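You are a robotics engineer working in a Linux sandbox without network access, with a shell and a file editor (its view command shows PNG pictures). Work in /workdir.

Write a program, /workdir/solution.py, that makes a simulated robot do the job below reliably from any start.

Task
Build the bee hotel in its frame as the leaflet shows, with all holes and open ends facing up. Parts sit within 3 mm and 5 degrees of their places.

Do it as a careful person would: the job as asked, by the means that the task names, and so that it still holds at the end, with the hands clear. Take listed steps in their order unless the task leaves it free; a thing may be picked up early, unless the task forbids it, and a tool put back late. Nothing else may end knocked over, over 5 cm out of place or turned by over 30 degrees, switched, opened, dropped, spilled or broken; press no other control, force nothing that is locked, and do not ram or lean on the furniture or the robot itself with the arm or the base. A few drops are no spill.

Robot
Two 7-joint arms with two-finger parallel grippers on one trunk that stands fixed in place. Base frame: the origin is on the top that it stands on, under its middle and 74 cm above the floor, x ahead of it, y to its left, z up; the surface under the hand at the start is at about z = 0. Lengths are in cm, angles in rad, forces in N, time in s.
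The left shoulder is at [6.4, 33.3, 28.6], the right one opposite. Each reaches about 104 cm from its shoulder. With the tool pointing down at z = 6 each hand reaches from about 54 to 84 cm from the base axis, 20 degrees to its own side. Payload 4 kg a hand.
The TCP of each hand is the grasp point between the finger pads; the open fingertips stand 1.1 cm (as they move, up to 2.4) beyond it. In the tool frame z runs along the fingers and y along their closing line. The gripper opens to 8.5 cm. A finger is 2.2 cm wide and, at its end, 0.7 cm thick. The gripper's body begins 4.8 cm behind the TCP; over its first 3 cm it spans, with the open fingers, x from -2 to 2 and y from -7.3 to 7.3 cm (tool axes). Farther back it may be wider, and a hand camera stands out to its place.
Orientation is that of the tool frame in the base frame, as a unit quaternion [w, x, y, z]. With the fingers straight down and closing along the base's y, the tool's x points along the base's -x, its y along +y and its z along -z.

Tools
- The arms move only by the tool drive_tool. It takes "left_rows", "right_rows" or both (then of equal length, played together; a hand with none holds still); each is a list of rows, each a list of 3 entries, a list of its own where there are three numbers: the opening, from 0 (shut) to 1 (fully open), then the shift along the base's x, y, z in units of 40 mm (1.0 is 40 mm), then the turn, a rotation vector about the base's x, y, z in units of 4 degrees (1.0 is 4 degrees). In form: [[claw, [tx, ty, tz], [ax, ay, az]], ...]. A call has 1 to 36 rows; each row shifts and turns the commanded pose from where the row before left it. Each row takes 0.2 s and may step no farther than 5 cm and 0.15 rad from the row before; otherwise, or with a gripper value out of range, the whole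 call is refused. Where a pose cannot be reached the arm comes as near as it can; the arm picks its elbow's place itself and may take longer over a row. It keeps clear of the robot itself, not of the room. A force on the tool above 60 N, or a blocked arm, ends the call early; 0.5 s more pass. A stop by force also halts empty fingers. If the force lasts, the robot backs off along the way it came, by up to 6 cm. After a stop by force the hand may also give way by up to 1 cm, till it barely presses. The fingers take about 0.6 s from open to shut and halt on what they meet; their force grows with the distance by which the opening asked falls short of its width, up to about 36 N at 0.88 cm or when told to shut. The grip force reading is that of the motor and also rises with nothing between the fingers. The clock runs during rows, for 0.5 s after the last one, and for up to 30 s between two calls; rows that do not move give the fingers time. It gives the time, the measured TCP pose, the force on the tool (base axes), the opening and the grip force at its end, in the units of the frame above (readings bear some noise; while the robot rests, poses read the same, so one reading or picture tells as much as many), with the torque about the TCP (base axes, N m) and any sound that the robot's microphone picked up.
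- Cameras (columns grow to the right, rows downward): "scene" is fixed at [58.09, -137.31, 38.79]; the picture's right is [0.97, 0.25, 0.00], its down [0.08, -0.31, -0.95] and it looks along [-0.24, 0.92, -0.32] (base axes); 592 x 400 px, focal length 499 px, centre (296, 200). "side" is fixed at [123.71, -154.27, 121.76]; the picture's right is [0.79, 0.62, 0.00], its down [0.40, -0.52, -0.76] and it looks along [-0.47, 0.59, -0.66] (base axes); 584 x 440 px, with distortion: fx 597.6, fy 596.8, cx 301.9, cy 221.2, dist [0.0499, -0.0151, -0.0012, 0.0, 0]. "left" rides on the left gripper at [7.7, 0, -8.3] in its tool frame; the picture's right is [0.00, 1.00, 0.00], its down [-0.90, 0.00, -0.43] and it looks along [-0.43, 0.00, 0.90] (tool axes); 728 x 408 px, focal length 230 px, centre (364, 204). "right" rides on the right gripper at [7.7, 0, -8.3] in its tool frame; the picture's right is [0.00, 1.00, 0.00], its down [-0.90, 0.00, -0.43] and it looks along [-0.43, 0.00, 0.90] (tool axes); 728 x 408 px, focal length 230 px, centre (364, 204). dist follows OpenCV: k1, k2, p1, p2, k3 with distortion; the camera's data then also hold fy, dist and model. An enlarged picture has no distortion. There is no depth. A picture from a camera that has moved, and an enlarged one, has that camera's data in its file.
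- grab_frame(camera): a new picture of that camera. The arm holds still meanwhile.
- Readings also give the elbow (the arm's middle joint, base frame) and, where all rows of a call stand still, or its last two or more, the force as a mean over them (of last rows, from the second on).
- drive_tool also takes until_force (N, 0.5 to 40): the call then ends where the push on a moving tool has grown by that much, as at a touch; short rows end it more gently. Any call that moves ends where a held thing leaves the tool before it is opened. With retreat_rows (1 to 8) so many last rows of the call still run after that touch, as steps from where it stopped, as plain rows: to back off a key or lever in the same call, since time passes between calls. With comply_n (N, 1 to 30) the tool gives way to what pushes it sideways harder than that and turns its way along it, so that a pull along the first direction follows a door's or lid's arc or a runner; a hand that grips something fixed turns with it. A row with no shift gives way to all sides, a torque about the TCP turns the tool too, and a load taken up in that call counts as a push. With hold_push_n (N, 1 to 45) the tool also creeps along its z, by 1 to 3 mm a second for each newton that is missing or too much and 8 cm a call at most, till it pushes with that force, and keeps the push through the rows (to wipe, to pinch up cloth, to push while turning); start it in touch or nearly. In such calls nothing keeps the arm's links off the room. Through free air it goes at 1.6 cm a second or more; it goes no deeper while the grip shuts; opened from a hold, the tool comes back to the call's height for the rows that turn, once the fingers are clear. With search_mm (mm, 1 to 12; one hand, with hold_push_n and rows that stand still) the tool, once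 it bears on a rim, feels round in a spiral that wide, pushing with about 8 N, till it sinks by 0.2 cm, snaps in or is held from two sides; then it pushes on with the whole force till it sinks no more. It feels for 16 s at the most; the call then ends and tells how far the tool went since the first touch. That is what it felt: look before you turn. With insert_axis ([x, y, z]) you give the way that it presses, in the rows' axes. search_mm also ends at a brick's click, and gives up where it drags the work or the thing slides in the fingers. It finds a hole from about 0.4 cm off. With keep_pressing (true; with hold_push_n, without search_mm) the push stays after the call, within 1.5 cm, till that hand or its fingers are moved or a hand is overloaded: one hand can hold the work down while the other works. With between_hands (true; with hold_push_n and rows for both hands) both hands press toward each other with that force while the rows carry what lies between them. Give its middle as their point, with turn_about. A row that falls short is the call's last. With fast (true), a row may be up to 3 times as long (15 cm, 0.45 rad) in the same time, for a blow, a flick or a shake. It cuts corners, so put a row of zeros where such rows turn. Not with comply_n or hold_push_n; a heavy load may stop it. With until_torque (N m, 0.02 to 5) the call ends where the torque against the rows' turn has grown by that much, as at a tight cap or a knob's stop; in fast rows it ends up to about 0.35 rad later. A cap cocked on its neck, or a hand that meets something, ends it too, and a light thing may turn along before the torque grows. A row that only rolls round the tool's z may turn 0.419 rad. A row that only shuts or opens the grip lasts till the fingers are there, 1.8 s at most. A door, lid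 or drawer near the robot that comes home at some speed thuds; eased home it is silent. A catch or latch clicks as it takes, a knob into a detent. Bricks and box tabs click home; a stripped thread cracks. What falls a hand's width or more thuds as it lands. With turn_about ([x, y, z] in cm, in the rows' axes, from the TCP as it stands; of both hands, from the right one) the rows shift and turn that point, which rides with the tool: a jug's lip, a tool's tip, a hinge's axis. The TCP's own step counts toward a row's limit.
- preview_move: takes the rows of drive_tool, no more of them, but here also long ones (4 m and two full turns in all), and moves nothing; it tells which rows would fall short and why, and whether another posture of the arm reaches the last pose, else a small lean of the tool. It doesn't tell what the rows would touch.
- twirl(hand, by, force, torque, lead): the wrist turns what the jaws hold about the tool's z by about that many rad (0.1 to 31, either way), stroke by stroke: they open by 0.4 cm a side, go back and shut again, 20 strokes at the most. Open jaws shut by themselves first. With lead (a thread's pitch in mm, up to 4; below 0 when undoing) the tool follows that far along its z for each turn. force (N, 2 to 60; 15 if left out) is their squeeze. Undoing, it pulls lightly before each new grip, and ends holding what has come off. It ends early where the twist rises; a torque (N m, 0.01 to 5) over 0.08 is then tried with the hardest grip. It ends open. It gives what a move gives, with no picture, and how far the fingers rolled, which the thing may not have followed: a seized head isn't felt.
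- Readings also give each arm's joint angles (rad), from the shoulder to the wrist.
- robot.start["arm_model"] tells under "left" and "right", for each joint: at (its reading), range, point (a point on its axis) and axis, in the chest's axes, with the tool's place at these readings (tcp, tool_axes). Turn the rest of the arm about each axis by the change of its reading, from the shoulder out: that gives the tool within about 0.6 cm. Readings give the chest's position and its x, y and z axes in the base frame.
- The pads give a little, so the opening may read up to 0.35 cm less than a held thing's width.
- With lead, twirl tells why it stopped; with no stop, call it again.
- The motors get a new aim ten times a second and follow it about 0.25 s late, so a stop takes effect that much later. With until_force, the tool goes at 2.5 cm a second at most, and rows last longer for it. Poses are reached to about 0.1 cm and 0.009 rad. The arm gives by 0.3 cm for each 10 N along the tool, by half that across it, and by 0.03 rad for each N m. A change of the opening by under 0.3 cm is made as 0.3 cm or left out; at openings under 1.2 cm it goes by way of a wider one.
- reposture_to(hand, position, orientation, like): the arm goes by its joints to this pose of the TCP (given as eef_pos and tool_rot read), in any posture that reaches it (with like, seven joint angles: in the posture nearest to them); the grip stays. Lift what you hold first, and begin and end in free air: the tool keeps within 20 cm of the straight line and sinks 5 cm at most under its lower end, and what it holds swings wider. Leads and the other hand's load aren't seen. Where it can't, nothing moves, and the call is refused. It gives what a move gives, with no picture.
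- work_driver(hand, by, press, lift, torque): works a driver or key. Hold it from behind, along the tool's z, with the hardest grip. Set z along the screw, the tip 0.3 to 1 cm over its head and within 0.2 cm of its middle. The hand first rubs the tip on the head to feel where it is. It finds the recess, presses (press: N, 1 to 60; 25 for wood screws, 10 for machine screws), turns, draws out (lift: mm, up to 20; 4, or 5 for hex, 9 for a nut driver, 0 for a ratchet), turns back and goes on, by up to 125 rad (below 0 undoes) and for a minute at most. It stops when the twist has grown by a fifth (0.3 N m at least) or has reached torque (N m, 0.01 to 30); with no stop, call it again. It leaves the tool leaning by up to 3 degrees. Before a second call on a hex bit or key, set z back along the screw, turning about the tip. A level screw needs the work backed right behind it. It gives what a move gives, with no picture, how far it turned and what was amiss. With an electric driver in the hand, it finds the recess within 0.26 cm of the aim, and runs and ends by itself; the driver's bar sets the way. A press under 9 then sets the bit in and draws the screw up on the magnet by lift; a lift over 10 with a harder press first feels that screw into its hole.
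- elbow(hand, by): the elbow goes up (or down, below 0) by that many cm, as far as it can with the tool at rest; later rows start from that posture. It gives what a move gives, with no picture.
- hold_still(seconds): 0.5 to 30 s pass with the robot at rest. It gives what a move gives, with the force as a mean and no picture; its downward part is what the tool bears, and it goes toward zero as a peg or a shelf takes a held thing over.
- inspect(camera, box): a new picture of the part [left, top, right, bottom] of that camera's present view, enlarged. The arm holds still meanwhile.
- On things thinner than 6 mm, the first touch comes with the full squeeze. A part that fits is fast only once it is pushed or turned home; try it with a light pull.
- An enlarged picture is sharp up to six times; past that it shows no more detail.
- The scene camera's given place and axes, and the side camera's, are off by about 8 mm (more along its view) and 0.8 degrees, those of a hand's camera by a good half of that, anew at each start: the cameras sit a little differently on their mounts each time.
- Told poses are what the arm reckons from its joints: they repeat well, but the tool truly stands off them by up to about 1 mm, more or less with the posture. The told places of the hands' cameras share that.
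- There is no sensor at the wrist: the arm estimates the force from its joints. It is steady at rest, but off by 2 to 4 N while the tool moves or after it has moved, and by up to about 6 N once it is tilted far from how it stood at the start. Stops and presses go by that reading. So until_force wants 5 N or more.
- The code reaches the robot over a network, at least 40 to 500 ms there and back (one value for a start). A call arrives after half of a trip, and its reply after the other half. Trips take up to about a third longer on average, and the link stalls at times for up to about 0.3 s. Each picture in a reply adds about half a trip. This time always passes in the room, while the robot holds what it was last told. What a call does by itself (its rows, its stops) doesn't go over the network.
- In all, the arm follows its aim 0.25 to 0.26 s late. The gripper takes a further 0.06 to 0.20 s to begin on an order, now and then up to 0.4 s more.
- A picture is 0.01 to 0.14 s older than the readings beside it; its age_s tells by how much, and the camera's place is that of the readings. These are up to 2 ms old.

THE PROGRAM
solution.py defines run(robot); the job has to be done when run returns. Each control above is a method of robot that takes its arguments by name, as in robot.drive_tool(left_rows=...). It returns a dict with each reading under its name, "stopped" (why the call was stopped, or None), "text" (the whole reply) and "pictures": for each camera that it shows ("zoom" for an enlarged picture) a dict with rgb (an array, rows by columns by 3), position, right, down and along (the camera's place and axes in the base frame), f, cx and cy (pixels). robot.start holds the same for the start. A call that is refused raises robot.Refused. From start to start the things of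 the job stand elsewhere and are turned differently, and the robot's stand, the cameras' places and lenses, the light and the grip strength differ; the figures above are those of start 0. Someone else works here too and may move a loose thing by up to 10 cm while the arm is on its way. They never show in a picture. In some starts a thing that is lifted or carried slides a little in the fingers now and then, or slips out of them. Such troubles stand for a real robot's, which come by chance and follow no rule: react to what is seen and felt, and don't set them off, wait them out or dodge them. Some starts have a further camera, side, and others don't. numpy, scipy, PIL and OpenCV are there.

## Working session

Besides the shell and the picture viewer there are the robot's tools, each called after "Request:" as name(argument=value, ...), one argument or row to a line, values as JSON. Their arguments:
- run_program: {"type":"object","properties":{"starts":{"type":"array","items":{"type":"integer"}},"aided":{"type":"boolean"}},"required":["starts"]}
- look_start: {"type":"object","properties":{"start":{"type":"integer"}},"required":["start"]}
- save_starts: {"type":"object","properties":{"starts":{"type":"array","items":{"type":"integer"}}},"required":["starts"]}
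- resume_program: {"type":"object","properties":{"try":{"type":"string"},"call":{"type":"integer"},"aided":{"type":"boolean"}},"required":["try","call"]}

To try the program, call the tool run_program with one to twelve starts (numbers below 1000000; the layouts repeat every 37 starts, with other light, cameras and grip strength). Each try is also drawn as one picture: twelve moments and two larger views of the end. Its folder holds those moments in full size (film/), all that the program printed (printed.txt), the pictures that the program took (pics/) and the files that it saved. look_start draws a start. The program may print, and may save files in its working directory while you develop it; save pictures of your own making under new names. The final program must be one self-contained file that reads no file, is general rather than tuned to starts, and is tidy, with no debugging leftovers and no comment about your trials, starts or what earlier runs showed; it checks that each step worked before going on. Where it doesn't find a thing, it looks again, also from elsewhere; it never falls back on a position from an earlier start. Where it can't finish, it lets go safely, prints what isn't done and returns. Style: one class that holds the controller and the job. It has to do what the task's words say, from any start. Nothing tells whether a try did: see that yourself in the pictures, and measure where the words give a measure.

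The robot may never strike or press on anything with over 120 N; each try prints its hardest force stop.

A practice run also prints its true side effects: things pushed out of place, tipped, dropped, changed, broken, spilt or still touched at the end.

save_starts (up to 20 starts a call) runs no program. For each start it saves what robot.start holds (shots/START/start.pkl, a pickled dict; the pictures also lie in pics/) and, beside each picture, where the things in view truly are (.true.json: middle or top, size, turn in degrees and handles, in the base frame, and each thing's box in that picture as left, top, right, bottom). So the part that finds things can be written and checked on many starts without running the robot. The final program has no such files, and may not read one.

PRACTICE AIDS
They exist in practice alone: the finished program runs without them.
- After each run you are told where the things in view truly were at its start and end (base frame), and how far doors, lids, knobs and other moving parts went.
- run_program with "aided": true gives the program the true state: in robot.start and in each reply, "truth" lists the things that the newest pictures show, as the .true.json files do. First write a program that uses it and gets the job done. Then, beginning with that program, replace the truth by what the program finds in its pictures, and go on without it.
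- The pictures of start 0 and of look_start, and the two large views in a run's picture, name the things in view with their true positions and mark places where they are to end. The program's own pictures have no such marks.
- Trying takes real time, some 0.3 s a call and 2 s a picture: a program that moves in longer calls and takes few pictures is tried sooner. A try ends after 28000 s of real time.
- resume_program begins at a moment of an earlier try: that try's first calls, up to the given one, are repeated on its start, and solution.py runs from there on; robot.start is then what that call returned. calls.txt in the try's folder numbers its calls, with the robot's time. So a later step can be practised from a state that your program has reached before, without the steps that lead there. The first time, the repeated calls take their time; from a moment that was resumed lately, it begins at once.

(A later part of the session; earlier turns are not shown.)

```bash
cd /workdir; ls; ls src dev; wc -l src/*; cat src/a_geometry.py src/b_models.py
```

```text
dev
pics
runs
shots
solution.py
src
start0
dev:
ba.py
base.py
cal0.npy
cal0b.npy
cal0c.npy
ff2.py
ff3.py
fitframe.py
fpad.py
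fparts.py
fparts2.py
frame.json
frame2.json
geo.py
lg.py
m1.png
m2.png
mont.py
o1.txt
o2.txt
off.py
pv.py
rep.py
sol_014.py
src_014
sv.py
t1.png
t1.py
t2.png
t2.py
t3.png
t3.py
t4.py
t5.py
t6.py
t7.py
t8.py
truth.py

src:
a_geometry.py
b_models.py
c_vision.py
d_robot.py
z_dev.py
  155 src/a_geometry.py
  213 src/b_models.py
  264 src/c_vision.py
  550 src/d_robot.py
   44 src/z_dev.py
 1226 total
"""Builds the bee hotel in its frame with the right arm and its hand camera.

Lengths are in cm, angles in degrees, and poses are 4 x 4 matrices in the base frame.
Every thing is known by an edge model that is fitted to the hand camera's pictures.
"""
from itertools import islice
from types import SimpleNamespace

import cv2
import numpy as np
from scipy.spatial.transform import Rotation

UP = np.array([0.0, 0.0, 1.0])


# ---------------------------------------------------------------- poses

def unit(vectors):
    return vectors / np.maximum(np.linalg.norm(vectors, axis=-1, keepdims=True), 1e-9)


def dot(a, b):
    return np.sum(a * b, axis=-1)


def pose(shift=(0, 0, 0), turn=(0, 0, 0)):
    """Pose from a shift and a rotation vector."""
    matrix = np.eye(4)
    matrix[:3, :3] = Rotation.from_rotvec(np.radians(turn)).as_matrix()
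    matrix[:3, 3] = shift
    return matrix


def level(x=0.0, y=0.0, z=0.0, yaw=0.0):
    return pose((x, y, z), (0, 0, yaw))


def inverse(matrix):
    return np.linalg.inv(matrix)


def apply(matrix, points):
    return np.asarray(points, float) @ matrix[:3, :3].T + matrix[:3, 3]


def difference(start, end):
    """Shift and rotation vector, in base axes, that lead from one pose to another."""
    turn = Rotation.from_matrix(end[:3, :3] @ start[:3, :3].T).as_rotvec()
    return end[:3, 3] - start[:3, 3], np.degrees(turn)


def nudged(matrix, shift=(0, 0, 0), turn=(0, 0, 0)):
    """The pose shifted, and turned about its own origin, in base axes."""
    result = pose(turn=turn) @ matrix
    result[:3, 3] = matrix[:3, 3] + shift
    return result


def heading(vector):
    return np.degrees(np.arctan2(vector[1], vector[0]))


def direction(angle):
    return np.array([np.cos(np.radians(angle)), np.sin(np.radians(angle)), 0.0])


def tilt(matrix):
    return np.degrees(np.arccos(np.clip(matrix[2, 2], -1, 1)))


# ---------------------------------------------------------------- edge models
# An edge sample is a row of 13 numbers: point, tangent, the normals of the two faces
# that meet there, and the radius by which the edge is rounded about that point.
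# A solid is a convex body given by its corners and its faces' planes.

def rectangle(x0, x1, y0, y1):
    return [(x0, y0), (x1, y0), (x1, y1), (x0, y1)]


def solid(outline, bottom, top):
    """Upright prism on a convex outline."""
    outline = np.array(outline, float)
    sides = np.roll(outline, -1, axis=0) - outline
    if np.sum(outline[:, 0] * sides[:, 1] - outline[:, 1] * sides[:, 0]) < 0:
        return solid(outline[::-1], bottom, top)
    walls = unit(np.c_[sides[:, 1], -sides[:, 0], np.zeros(len(sides))])
    corners = np.vstack([np.c_[outline, np.full(len(outline), z)] for z in (bottom, top)])
    return SimpleNamespace(corners=corners, normals=np.vstack([walls, UP, -UP]),
                           offsets=np.r_[dot(walls[:, :2], outline), top, -bottom])


def disc(radius, bottom, top):
    return solid([radius * direction(a)[:2] for a in range(0, 360, 30)], bottom, top)


def straight_edge(start, end, first, second, rounding=0.0):
    length = np.linalg.norm(end - start)
    margin = min(0.25, 0.3 * length) / length
    steps = np.linspace(margin, 1 - margin, max(4 if length > 0.7 else 2, int(length / 0.35)))
    points = start + steps[:, None] * (end - start) - rounding * (first + second)
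    rest = np.r_[unit(np.cross(first, second)), first, second, rounding]
    return np.c_[points, np.tile(rest, (len(points), 1))]


def solid_edges(body, rounding=0.0, foot=True):
    count = len(body.corners) // 2
    low, high, walls = body.corners[:count], body.corners[count:], body.normals[:count]
    edges = []
    for i in range(count):
        edges.append(straight_edge(high[i - 1], high[i], walls[i - 1], UP, rounding))
        edges.append(straight_edge(low[i], high[i], walls[i - 1], walls[i], rounding))
        if foot:
            edges.append(straight_edge(low[i - 1], low[i], walls[i - 1], -UP, rounding))
    return np.vstack(edges)


def rim(x, y, z, radius, hole=False, face=UP):
    """Circular edge of a level face."""
    angles = np.linspace(0, 360, max(10, int(radius * 18)), endpoint=False)
    outward = np.array([direction(a) for a in angles])
    walls = -outward if hole else outward
    return np.c_[(x, y, z) + radius * outward, np.cross(walls, face), walls,
                 np.tile(np.r_[face, 0.0], (len(angles), 1))]


def flanks(radius, height):
    """The two outlines of an upright cylinder: edges without faces, rounded about its axis."""
    return np.array([[0, 0, z, 0, 0, sign, 0, 0, 0, 0, 0, 0, radius]
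                     for z in np.arange(0.3, height - 0.2, 0.35) for sign in (1, -1)], float)


def inside(solids, points):
    return np.any([np.all(points @ s.normals.T < s.offsets, axis=1) for s in solids], axis=0)


def outer_edges(solids, **options):
    """Edges of joined solids, without those along which two of them meet."""
    edges = np.vstack([solid_edges(s, **options) for s in solids])
    first, second = edges[:, 6:9], edges[:, 9:12]
    corner = edges[:, :3] + edges[:, 12:] * (first + second)
    across = 0.04 * (first - second)
    return edges[~(inside(solids, corner + across) | inside(solids, corner - across))]


def hidden(solids, points, eye):
    """Which points the solids hide from the eye."""
    result = np.zeros(len(points), bool)
    for body in solids:
        room = body.offsets - 0.05 - points @ body.normals.T
        rate = (eye - points) @ body.normals.T
        steps = room / np.where(rate == 0, 1e-12, rate)
        enter = np.where(rate < 0, steps, 0).max(axis=1)
        leave = np.where(rate >= 0, steps, 1).min(axis=1)
        result |= enter < leave
    return result


# ---------------------------------------------------------------- the kit
# A part's origin is the middle of its foot; z is up and the fingers close along y.
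# The frame's origin is under the middle of its bottom wall's outer face; x points away
# from the gable.

FLOOR, WALL_TOP, LEDGE_TOP, RAIL_TOP, RING_TOP = 1.21, 7.2, 5.54, 4.16, 2.77
PLATE_X, RING_X, APEX_X, ROOF_PITCH = -11.037, -19.168, -26.065, 35.0
PLATE_THICKNESS, CANE_HEIGHT = 1.0, 8.92
IN_RACK = {"seat": 0.6, "cover": 2.6}
THICK_HOLES = [(-1.856, -2.81), (1.856, 2.81), (-1.856, 6.323), (1.856, -6.323)]
THIN_HOLES = [(x, -y) for x, y in THICK_HOLES]


def roof_axes(side):
    """Axes at the gable's tip with x along one roof; y points inward for side -1."""
    return level(APEX_X, yaw=side * (90 - ROOF_PITCH))


def frame_shape():
    solids = [solid(rectangle(-0.88, 0, -9.624, 9.624), 0, WALL_TOP),
              solid(rectangle(-1.184, -0.88, -2.485, 2.485), FLOOR, WALL_TOP),
              solid([(-26.059, 0), (-24.732, 1.9), (-23.331, 0.954), (-23.331, -0.954),
                     (-24.732, -1.9)], FLOOR, 10.01)]
    for side in (-1, 1):
        walls = [(-16.856, -0.88, 8.89, 9.624, 0, WALL_TOP),
                 (-6.163, -0.88, 8.437, 8.89, FLOOR, WALL_TOP),
                 (-14.803, -7.275, 8.437, 8.89, FLOOR, WALL_TOP),
                 (-16.856, -15.906, 8.437, 8.89, FLOOR, WALL_TOP),
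                 (-1.184, -0.88, 3.401, 8.437, FLOOR, WALL_TOP),
                 (-14.338, -7.725, 7.945, 8.437, FLOOR, LEDGE_TOP)]
        solids += [solid(rectangle(x0, x1, side * y0, side * y1), z0, z1)
                   for x0, x1, y0, y1, z0, z1 in walls]
        rails = [(2.434, 15.003, 0, 0.591, 0), (15.003, 15.54, 0, 1.693, 0),
                 (6.723, 11.221, 1.702, 2.293, FLOOR)]
        for u0, u1, v0, v1, bottom in rails:
            outline = np.c_[rectangle(u0, u1, -side * v0, -side * v1), np.zeros(4)]
            solids.append(solid(apply(roof_axes(side), outline)[:, :2], bottom, RAIL_TOP))
    edges = np.vstack([outer_edges(solids, foot=False), rim(RING_X, 0, RING_TOP, 3.139),
                       rim(RING_X, 0, RING_TOP, 2.773, hole=True)])
    skin = [(x, y, WALL_TOP) for x in range(-16, 0) for y in (-9.25, 9.25)]
    return SimpleNamespace(name="frame", solids=solids, edges=edges, skin=skin, symmetry=360)


def part_shape(name, solids, edges, length, width, height, **traits):
    """Of the traits, tint is the colour, depth how far down the fingers grip, symmetry the
    least turn that leaves the part as it was, and seat the height at which it stands ready."""
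    skin = [(x * length, 0, z * height) for x in (-0.3, -0.1, 0.1, 0.3) for z in (0.45, 0.6, 0.75)]
    traits = {"skin": skin, "top": height, "depth": 2.2, "symmetry": 180, "seat": 0.0, "cover": -1.0,
              "slack": (0.1, 0.1), "grip_step": 180, **traits}
    return SimpleNamespace(name=name, solids=solids, edges=np.vstack(edges),
                           length=length, width=width, height=height, **traits)


def box_part(name, length, width, height, marks=(), **traits):
    body = solid(rectangle(-length / 2, length / 2, -width / 2, width / 2), 0, height)
    return part_shape(name, [body], [solid_edges(body, 0.1), *marks], length, width, height, **traits)


def round_part(name, radius, height, marks, **traits):
    edges = [flanks(radius, height), rim(0, 0, 0, radius, face=-UP), *marks]
    return part_shape(name, [disc(radius, 0, height)], edges, 2 * radius, 2 * radius, height,
                      symmetry=0, grip_step=15, **traits)


def slot(x0, x1, y0, y1, z):
    """Rim of a rectangular opening in a top face."""
    corners = np.c_[rectangle(x0, x1, y0, y1), np.full(4, z)]
    return np.vstack([straight_edge(a, b, unit(np.cross(UP, b - a)), UP)
                      for a, b in zip(corners, np.roll(corners, -1, axis=0))])


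def grooved_shelf(**traits):
    """Its grooves lie on its -y side."""
    solids = [solid(rectangle(x0, x1, y0, y1), 0, 6.0) for x0, x1, y0, y1 in (
        (-8.7, 8.7, -0.15, 0.5), (-8.7, -3.387, -0.5, -0.15), (-2.475, 2.475, -0.5, -0.15), (3.387, 8.7, -0.5, -0.15))]
    return part_shape("grooved shelf", solids, [outer_edges(solids, rounding=0.05)], 17.4, 1.0, 6.0,
                      symmetry=360, **traits)


def cane_plate(**traits):
    """Its length and width are those of its handle."""
    holes = [rim(x, y, PLATE_THICKNESS, radius, hole=True)
             for places, radius in ((THICK_HOLES, 1.262), (THIN_HOLES, 0.911)) for x, y in places]
    solids = [solid(rectangle(-3.695, 3.695, -8.32, 8.32), 0, PLATE_THICKNESS),
              solid(rectangle(-2.945, 2.945, -0.57, 0.57), PLATE_THICKNESS, 3.37)]
    edges = [solid_edges(solids[0]), solid_edges(solids[1], 0.1, foot=False), *holes]
    skin = [(x, y, PLATE_THICKNESS) for x in (-3.4, 0, 3.4) for y in range(-7, 8, 2)]
    return part_shape("cane plate", solids, edges, 5.89, 1.14, 3.37, skin=skin, top=PLATE_THICKNESS, **traits)


def cane(name, radius, **traits):
    marks = [rim(0, 0, CANE_HEIGHT, radius - 0.09), rim(0, 0, CANE_HEIGHT, radius - 0.32, hole=True)]
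    return round_part(name, radius, CANE_HEIGHT, marks, **traits)


FRAME = frame_shape()
GROOVED_SHELF = grooved_shelf(slack=(0.12, 0.06), tint=(-0.34, 0.1), **IN_RACK)
PLAIN_SHELF = box_part("plain shelf", 17.4, 1.0, 6.0, tint=(0.18, -0.37), depth=1.8, slack=(0.16, 0.06), **IN_RACK)
DIVIDER = box_part("divider", 5.4, 0.8, 6.0, tint=(0.26, -1.08), slack=(0.12, 0.06), **IN_RACK)
DRILLED_BLOCK = box_part("drilled block", 4.81, 4.86, 7.4, tint=(0.28, -0.47), depth=1.3, grip_step=90, marks=[
    rim(1.404 * i, 1.404 * j, 7.4, 0.38, hole=True) for i in (-1, 0, 1) for j in (-1, 0, 1)])
LACEWING_BLOCK = box_part("lacewing block", 4.85, 4.8, 7.4, tint=(0.88, -0.22), depth=1.3, grip_step=90, marks=[
    slot(x - 0.343, x + 0.343, -1.7, 1.7, 7.4) for x in (-1.005, 1.005)])
CANE_PLATE = cane_plate(tint=(0.22, -0.17), depth=2.0)
THICK_CANE = cane("thick cane", 1.19, tint=(0.25, -0.8), slack=(0.06, 0.06))
THIN_CANE = cane("thin cane", 0.84, tint=(-0.04, -0.78), slack=(0.06, 0.06), cover=3.2)
LOG = round_part("log", 2.687, 7.855, tint=(0.13, -0.28), depth=1.8, marks=[
    rim(0, 0, 7.855, 2.687), rim(0, 0, 7.855, 0.332, hole=True)])
ROOF = box_part("roof board", 12.5, 1.0, 8.8, tint=(-0.29, -0.25), slack=(0.1, 0.06), **IN_RACK)


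def leaflet():
    """The steps in order: part, place in the frame, and the height at which it enters that place."""
    steps = [(GROOVED_SHELF, level(-6.719, 0, FLOOR, 90), WALL_TOP),
             (PLAIN_SHELF, level(-15.355, 0, FLOOR, 90), WALL_TOP)]
    steps += [(DIVIDER, level(-3.70, y, FLOOR), WALL_TOP) for y in (-2.943, 2.943)]
    steps += [(DRILLED_BLOCK, level(-3.70, y, FLOOR), WALL_TOP) for y in (-5.89, 5.89)]
    steps += [(LACEWING_BLOCK, level(-3.70, 0, FLOOR, 90), WALL_TOP),
              (CANE_PLATE, level(PLATE_X, 0, LEDGE_TOP), WALL_TOP)]
    steps += [(shape, level(PLATE_X + x, y, FLOOR, 90), LEDGE_TOP + PLATE_THICKNESS)
              for shape, holes in ((THICK_CANE, THICK_HOLES), (THIN_CANE, THIN_HOLES)) for x, y in holes]
    steps += [(LOG, level(RING_X, 0, FLOOR), RING_TOP)]
    steps += [(ROOF, roof_axes(side) @ level(8.662, -side * 1.147, FLOOR), RAIL_TOP) for side in (-1, 1)]
    return [SimpleNamespace(shape=shape, place=place, entry=entry, part=None) for shape, place, entry in steps]


# ---------------------------------------------------------------- the robot

SHOULDER = np.array([6.0, -33.0, 28.57])
WRIST_BEHIND_TCP = 30.95
WRIST_REACH = (25.5, 71.8)
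FULL_GAP = 8.5
TOOL_DOWN = pose(turn=(0, 180, 0))


def fingertip(gap):
    """How far the fingertips stand beyond the TCP."""
    return np.sqrt(5.715 ** 2 - (3.68 - (FULL_GAP - gap) / 2) ** 2) - 3.272


def gripper_solids(gap):
    """The fingers, their links and the palm, in tool axes."""
    tip, pad = fingertip(gap), gap / 2
    solids = [solid(rectangle(-2.0, 2.0, -7.3, 7.3), -12, -4.8)]
    for side in (-1, 1):
        solids.append(solid(rectangle(-1.25, 1.25, side * (pad - 0.08), side * (pad + 1.4)), tip - 4, tip + 0.1))
        solids.append(solid(rectangle(-2.2, 2.2, side * (pad - 0.08), side * (pad + 4.5)), tip - 6.5, tip - 3.0))
    return solids


def gripper_points(gap):
    """Points on the outside of the gripper and its camera, in tool axes."""
    tip, pad = fingertip(gap), gap / 2
    rings = [(1.1, pad, tip), (1.1, pad + 0.65, tip), (1.1, pad + 1.3, tip - 0.5), (1.1, pad + 1.3, tip - 2.0),
             (2.0, pad + 1.3, tip - 3.8), (2.0, pad + 3.2, tip - 4.4), (2.0, max(6.2, pad + 3.1), tip - 7.0),
             (3.8, 3.8, -8.0), (4.5, 4.5, -14.0)]
    points = [(i * x, j * y, z) for x, y, z in rings for i in (-1, -0.5, 0, 0.5, 1) for j in (-1, 1)]
    return np.array(points + [(x, y, z) for x in (6.2, 7.8, 9.5) for y in (-1.3, 0, 1.3) for z in (-7.3, -11.0)])


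def clearance(tool, gap, things):
    """Least distance between the gripper and the things."""
    points, least = apply(tool, gripper_points(gap)), 9.0
    for other in things:
        if np.linalg.norm(other.pose[:2, 3] - tool[:2, 3]) < 32:
            local = apply(inverse(other.pose), points)
            least = min(least, *((local @ s.normals.T - s.offsets).max(axis=1).min() for s in other.shape.solids))
    return least


def grip_pose(shape, lean):
    """Tool pose in a part's axes; the tool leans about the closing line, toward its camera's side if above 0."""
    corner = 1.1 * abs(np.sin(np.radians(lean)))
    tips = pose((0, 0, shape.height - shape.depth + corner), (0, -lean, 0)) @ TOOL_DOWN
    return pose((0.5 * shape.depth * np.tan(np.radians(lean)), 0, 0)) @ tips @ pose((0, 0, -fingertip(shape.width)))


def downward(x, y, z, yaw):
    """Tool pose with the fingers straight down and the camera looking along the yaw."""
    return level(x, y, z, yaw) @ TOOL_DOWN


def to_polar(tool):
    """Tool pose as radius, bearing and height about the arm's column, own yaw and lean."""
    offset = tool[:3, 3] - SHOULDER
    bearing = heading(offset)
    turned = level(yaw=-bearing) @ tool @ TOOL_DOWN
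    lean = unit(np.cross(UP, turned[:3, 2])) * tilt(turned)
    yaw = heading((pose(turn=-lean) @ turned)[:3, 0]) % 360
    return np.array([np.hypot(*offset[:2]), bearing, tool[2, 3], yaw, *lean[:2]])


def from_polar(polar):
    radius, bearing, height, yaw, *lean = polar
    return level(*SHOULDER[:2], 0, bearing) @ pose((radius, 0, height), (*lean, 0)) @ downward(0, 0, 0, yaw)


def wrist_in_reach(tool):
    wrist = tool[:3, 3] - WRIST_BEHIND_TCP * tool[:3, 2]
    return WRIST_REACH[0] <= np.linalg.norm(wrist - SHOULDER) <= WRIST_REACH[1]


def leaned_into_reach(tool):
    """The pose, leaning inward or outward just enough for the arm to reach it."""
    bearing, far = heading(tool[:3, 3] - SHOULDER), to_polar(tool)[0] > 45
    axis = direction(bearing + (-90 if far else 90))
    for angle in np.arange(0, 45, 0.5):
        leaned = nudged(tool, turn=angle * axis)
        if wrist_in_reach(leaned):
            return leaned
    return tool
```

```bash
cd /workdir; cat src/c_vision.py
```

```text
# ---------------------------------------------------------------- vision
# A view is a picture with its camera's pose; a thing is a shape with its pose.

def thing(shape, where, cover=-1.0, pivot=np.eye(4)):
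    """cover is the height up to which a rack or stand may hide it; a fit moves it in its pivot's axes."""
    return SimpleNamespace(shape=shape, pose=where, cover=cover, pivot=pivot)


def without(things, item):
    return [other for other in things if other is not item]


def corners_of(item):
    return apply(item.pose, np.vstack([body.corners for body in item.shape.solids]))


def project(view, points):
    """Pixel indices and depths of points."""
    local = (points - view.pose[:3, 3]) @ view.pose[:3, :3]
    depth = np.maximum(local[..., 2], 1e-3)
    return view.focal * local[..., :2] / depth[..., None] + view.centre, depth


def sample(image, pixels):
    pixels = pixels.astype(np.float32)
    return cv2.remap(image, pixels[..., 0], pixels[..., 1], cv2.INTER_LINEAR, borderMode=cv2.BORDER_REPLICATE)


def in_sight(view, points, things):
    """Which points lie in the picture and are hidden neither by the things nor by the gripper."""
    pixels, depth = project(view, points)
    size = np.array(view.image.shape[1::-1])
    seen = (depth > 3) & np.all((pixels > 4) & (pixels < size - 5), axis=1)
    eye = view.pose[:3, 3]
    for other in [view.gripper, *things]:
        if not seen.any():
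            break
        outline = project(view, corners_of(other))[0]
        near = seen & np.all((pixels > outline.min(axis=0)) & (pixels < outline.max(axis=0)), axis=1)
        if near.any():
            back = inverse(other.pose)
            seen[near] = ~hidden(other.shape.solids, apply(back, points[near]), apply(back, eye))
    return seen


def usable_part(view):
    """For each pixel, how well it serves to look down on things: steeply, and past the gripper."""
    rows, columns = np.indices(view.image.shape[:2])[:, 2::4, 2::4]
    rays = unit(np.dstack([columns - view.centre[0], rows - view.centre[1], np.full(rows.shape, view.focal)]))
    points = apply(view.pose, 25 * rays.reshape(-1, 3))
    free = cv2.erode(in_sight(view, points, []).reshape(rows.shape).astype(np.float32), np.ones((5, 5)))
    steepness = np.clip((-rays @ view.pose[2, :3] - 0.5) / 0.35, 0, 1).astype(np.float32)
    return cv2.resize(free * steepness, view.image.shape[1::-1])


def visible_edges(view, item, things):
    """Points and tangents of the item's edges that the view should show."""
    edges, turn = item.shape.edges, item.pose[:3, :3].T
    points = apply(item.pose, edges[:, :3])
    tangent, first, second = edges[:, 3:6] @ turn, edges[:, 6:9] @ turn, edges[:, 9:12] @ turn
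    rounding = edges[:, 12:]
    to_eye = view.pose[:3, 3] - points
    to_eye -= dot(to_eye, tangent)[:, None] * tangent
    sees_first, sees_second = dot(to_eye, first) > 0, dot(to_eye, second) > 0
    faceless = ~edges[:, 6:9].any(axis=1)
    sine = np.minimum(rounding / np.linalg.norm(to_eye, axis=1, keepdims=True), 1)
    aside = np.cross(tangent, unit(to_eye)) * np.where(sees_second & ~sees_first, -1, 1)[:, None]
    outline = sine * unit(to_eye) + np.sqrt(1 - sine ** 2) * aside
    points = points + rounding * np.where((sees_first & sees_second)[:, None], unit(first + second), outline)
    keep = (sees_first | sees_second | faceless) & (points[:, 2] > item.cover)
    keep[keep] = in_sight(view, points[keep], [item, *without(things, item)])
    return points[keep], tangent[keep]


def match_edges(view, points, tangents, reach):
    """Looks across each edge, as far as the reach, for a step in colour.

    Gives for each point the plane through the eye in which the step lies, the point's
    distance from that plane, and the step's strength (zero where there is none).
    """
    pixels, depth = project(view, points)
    along = unit(project(view, points + 0.01 * tangents)[0] - pixels)
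    across = along[:, ::-1] * (1, -1)
    span = np.maximum(reach * view.focal / depth, 1.5)[:, None]
    limit = np.ceil(min(span.max(), 25)) + 1
    steps = np.arange(-limit, limit + 0.1, 0.5)
    line = pixels[:, None] + steps[None, :, None] * across[:, None]
    profile = sum(sample(view.image, line + k * along[:, None]) for k in (-1.2, 0, 1.2)) / 3
    slope = np.linalg.norm(profile[:, 2:] - profile[:, :-2], axis=2)
    left, middle, right, steps = slope[:, :-2], slope[:, 1:-1], slope[:, 2:], steps[2:-2]
    peaks = (middle >= left) & (middle > right) & (np.abs(steps) <= span)
    merit = np.sqrt(middle) * peaks * np.exp(-(steps / span) ** 2)
    best = np.arange(len(points)), merit.argmax(axis=1)
    curve = np.minimum(left[best] - 2 * middle[best] + right[best], -1e-6)
    offset = steps[best[1]] + np.clip(0.25 * (left[best] - right[best]) / curve, -0.25, 0.25)
    ray = np.c_[(pixels + offset[:, None] * across - view.centre) / view.focal, np.ones(len(points))]
    planes = unit(np.cross(ray, np.c_[along, np.zeros(len(points))])) @ view.pose[:3, :3].T
    return planes, dot(planes, points - view.pose[:3, 3]), middle[best] * (merit[best] > 0)


def motion_rows(planes, points, about):
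    """Change of the points' distances from the planes per shift and turn in a pose's own axes."""
    axes = about[:3, :3]
    return np.c_[planes @ axes, np.radians(np.cross(points - about[:3, 3], planes)) @ axes]


def fit(views, loose, things, reaches, mount_spread=None):
    """Moves things till their edges lie on those in the views.

    loose lists (thing, spread): the spread is the uncertainty of its present pose, three
    shifts and three turns in its pivot's axes. With mount_spread the cameras' poses are fitted
    too, by a part that all of them share and a small one of each view's own; the shared part
    is returned.
    """
    spreads = [spread for _, spread in loose]
    if mount_spread is not None:
        spreads += [mount_spread] + [[0.03] * 3 + [0.04] * 3] * len(views)
    prior = 1 / np.maximum(np.concatenate(spreads), 1e-5) ** 2
    total, shared = np.zeros(len(prior)), 6 * len(loose)
    for reach in reaches:
        rows, misses, trust = [], [], []
        for v, view in enumerate(views):
            for i, (item, _) in enumerate(loose):
                points, tangents = visible_edges(view, item, things)
                if len(points) < 3:
                    continue
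                planes, miss, strength = match_edges(view, points, tangents, reach)
                row = np.zeros((len(points), len(prior)))
                row[:, 6 * i:6 * i + 6] = motion_rows(planes, points, item.pose @ item.pivot)
                if mount_spread is not None:
                    own = shared + 6 * (v + 1)
                    row[:, shared:shared + 6] = row[:, own:own + 6] = -motion_rows(planes, points, view.pose)
                noise = np.hypot(0.06, 0.8 * project(view, points)[1] / view.focal)
                rows.append(row)
                misses.append(miss)
                trust.append(np.clip((strength - 4) / 16, 0, 1) / noise ** 2)
        if not rows:
            break
        rows, misses, trust = np.vstack(rows), np.concatenate(misses), np.concatenate(trust)
        step = np.zeros(len(prior))
        for _ in range(6):
            weighted = rows.T * (trust / (1 + ((misses + rows @ step) / (0.35 * reach)) ** 2))
            step = -np.linalg.solve(weighted @ rows + np.diag(prior), weighted @ misses + prior * total)
        total += step
        steps = step.reshape(-1, 6)
        for (item, _), move in zip(loose, steps):
            item.pose = item.pose @ item.pivot @ pose(move[:3], move[3:]) @ inverse(item.pivot)
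        for view, move in zip(views, steps[len(loose) + 1:]):
            move = move + steps[len(loose)]
            view.pose = view.pose @ pose(move[:3], move[3:])
    return None if mount_spread is None else pose(total[shared:shared + 3], total[shared + 3:shared + 6])


def support(views, item, things):
    """Share of the item's visible edges that the views confirm, and how many are visible."""
    hits = [np.zeros(0)]
    for view in views:
        points, tangents = visible_edges(view, item, things)
        if len(points):
            _, miss, strength = match_edges(view, points, tangents, 0.15)
            allowed = 0.04 + 0.6 * project(view, points)[1] / view.focal
            hits.append(np.clip((strength - 3) / 6, 0, 1) * (np.abs(miss) < allowed))
    hits = np.concatenate(hits)
    return hits.sum() / max(len(hits), 1), len(hits)


def edge_field(image):
    """Each pixel's edge direction as a doubled-angle vector whose length saturates with contrast."""
    dx, dy = (cv2.Sobel(image, cv2.CV_32F, *order, scale=0.125) for order in ((1, 0), (0, 1)))
    xx, yy, xy = (cv2.transform(a * b, np.ones((1, 3))) for a, b in ((dx, dx), (dy, dy), (dx, dy)))
    return np.dstack([xx - yy, 2 * xy]) / (xx + yy + 50.0)[..., None]


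def scan(views, item, things, about, ranges):
    """Moves the item to the best of a grid of poses; ranges are shifts and turns in the axes of about."""
    moves = np.stack(np.meshgrid(*ranges), axis=-1).reshape(-1, 6)
    turns = Rotation.from_rotvec(np.radians(moves[:, 3:])).as_matrix()
    scores = -1e-6 * np.linalg.norm(moves, axis=1)
    for view in views:
        points, tangents = visible_edges(view, item, things)
        if len(points) < 10:
            continue
        sparse = slice(None, None, len(points) // 300 + 1)
        points, tangents = points[sparse], tangents[sparse]
        along = unit(project(view, points + 0.01 * tangents)[0] - project(view, points)[0])
        doubled = -np.c_[along[:, 0] ** 2 - along[:, 1] ** 2, 2 * along[:, 0] * along[:, 1]]
        moved = apply(about, apply(inverse(about), points) @ turns.transpose(0, 2, 1) + moves[:, None, :3])
        field = cv2.GaussianBlur(edge_field(view.image), (0, 0), 1.2)
        scores += dot(sample(field, project(view, moved)[0]), doubled).mean(axis=1)
    best = moves[scores.argmax()]
    item.pose = about @ pose(best[:3], best[3:]) @ inverse(about) @ item.pose


def span(limit, step):
    count = round(limit / step)
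    return np.arange(-count, count + 1) * step


def tint(views, item, things):
    """The item's colour as the logarithms of red and of blue over green."""
    points = apply(item.pose, item.shape.skin)
    others = without(things, item)
    colours = [sample(view.image, project(view, points)[0][None])[0][in_sight(view, points, others)] for view in views]
    if not sum(map(len, colours)):
        return np.full(2, 9.0)
    red, green, blue = np.median(np.vstack(colours), axis=0) + 1
    return np.log([red / green, blue / green])


def best_views(views, point, count):
    """The views that show a point nearest and most steeply."""
    merits = [sample(view.usable, project(view, point)[0][None, None])[0, 0] * in_sight(view, point[None], [])[0]
              / np.linalg.norm(view.pose[:3, 3] - point) for view in views]
    return [views[i] for i in np.argsort(merits)[::-1][:count] if merits[i] > 0.002]


def plan_of_edges(views, height, corner, size, cell):
    """Mean edge field of the views, laid on the level plane at that height."""
    total, weights = np.zeros((size[1], size[0], 2), np.float32), np.full(size[::-1], 0.3, np.float32)
    grid = np.array([[cell, 0, corner[0]], [0, cell, corner[1]], [0, 0, height], [0, 0, 1]])
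    for view in views:
        lens = np.array([[view.focal, 0, view.centre[0]], [0, view.focal, view.centre[1]], [0, 0, 1]])
        warp = lens @ inverse(view.pose)[:3] @ grid
        flags = cv2.INTER_LINEAR | cv2.WARP_INVERSE_MAP
        weight = cv2.warpPerspective(view.usable, warp, size, flags=flags)
        if weight.any():
            flat = cv2.warpPerspective(view.image, warp, size, flags=flags, borderMode=cv2.BORDER_REPLICATE)
            total += edge_field(flat) * weight[..., None]
            weights += weight
    return total / weights[..., None]


def best_matches(plan, corner, cell, points, tangents, yaws):
    """Yields the places (x, y, yaw) at which level edges fit a plan of edges, best first."""
    half = int(np.linalg.norm(points[:, :2], axis=1).max() / cell) + 2
    size = [cv2.getOptimalDFTSize(n + half) for n in plan.shape[:2]]
    padded = np.zeros((*size, 2), np.float32)
    padded[:plan.shape[0], :plan.shape[1]] = plan
    spectrum = cv2.dft(padded)
    best, best_yaw = np.zeros(size, np.float32), np.zeros(size, np.float32)
    for yaw in yaws:
        cells = np.round(apply(level(yaw=yaw), points)[:, :2] / cell).astype(int)
        doubled = 2 * (np.arctan2(tangents[:, 1], tangents[:, 0]) + np.radians(yaw))
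        template = np.zeros_like(padded)
        np.add.at(template, (cells[:, 1], cells[:, 0]), -np.c_[np.cos(doubled), np.sin(doubled)] / len(points))
        score = cv2.idft(cv2.mulSpectrums(spectrum, cv2.dft(template), 0, conjB=True), flags=cv2.DFT_SCALE)[..., 0]
        best_yaw[score > best] = yaw
        best = np.maximum(best, score)
    while True:
        _, score, _, (column, row) = cv2.minMaxLoc(best)
        if score < 0.2:
            return
        yield corner[0] + column * cell, corner[1] + row * cell, float(best_yaw[row, column])
        cv2.circle(best, (column, row), int(0.7 / cell), 0, -1)


def level_edges(shape, height):
    """Points and tangents of the shape's level edges at that height."""
    edges = shape.edges
    corners = edges[:, :3] + edges[:, 12:] * unit(edges[:, 6:9] + edges[:, 9:12])
    keep = (np.abs(corners[:, 2] - height) < 0.1) & (np.abs(edges[:, 5]) < 0.1)
    return corners[keep], edges[keep, 3:6]
```

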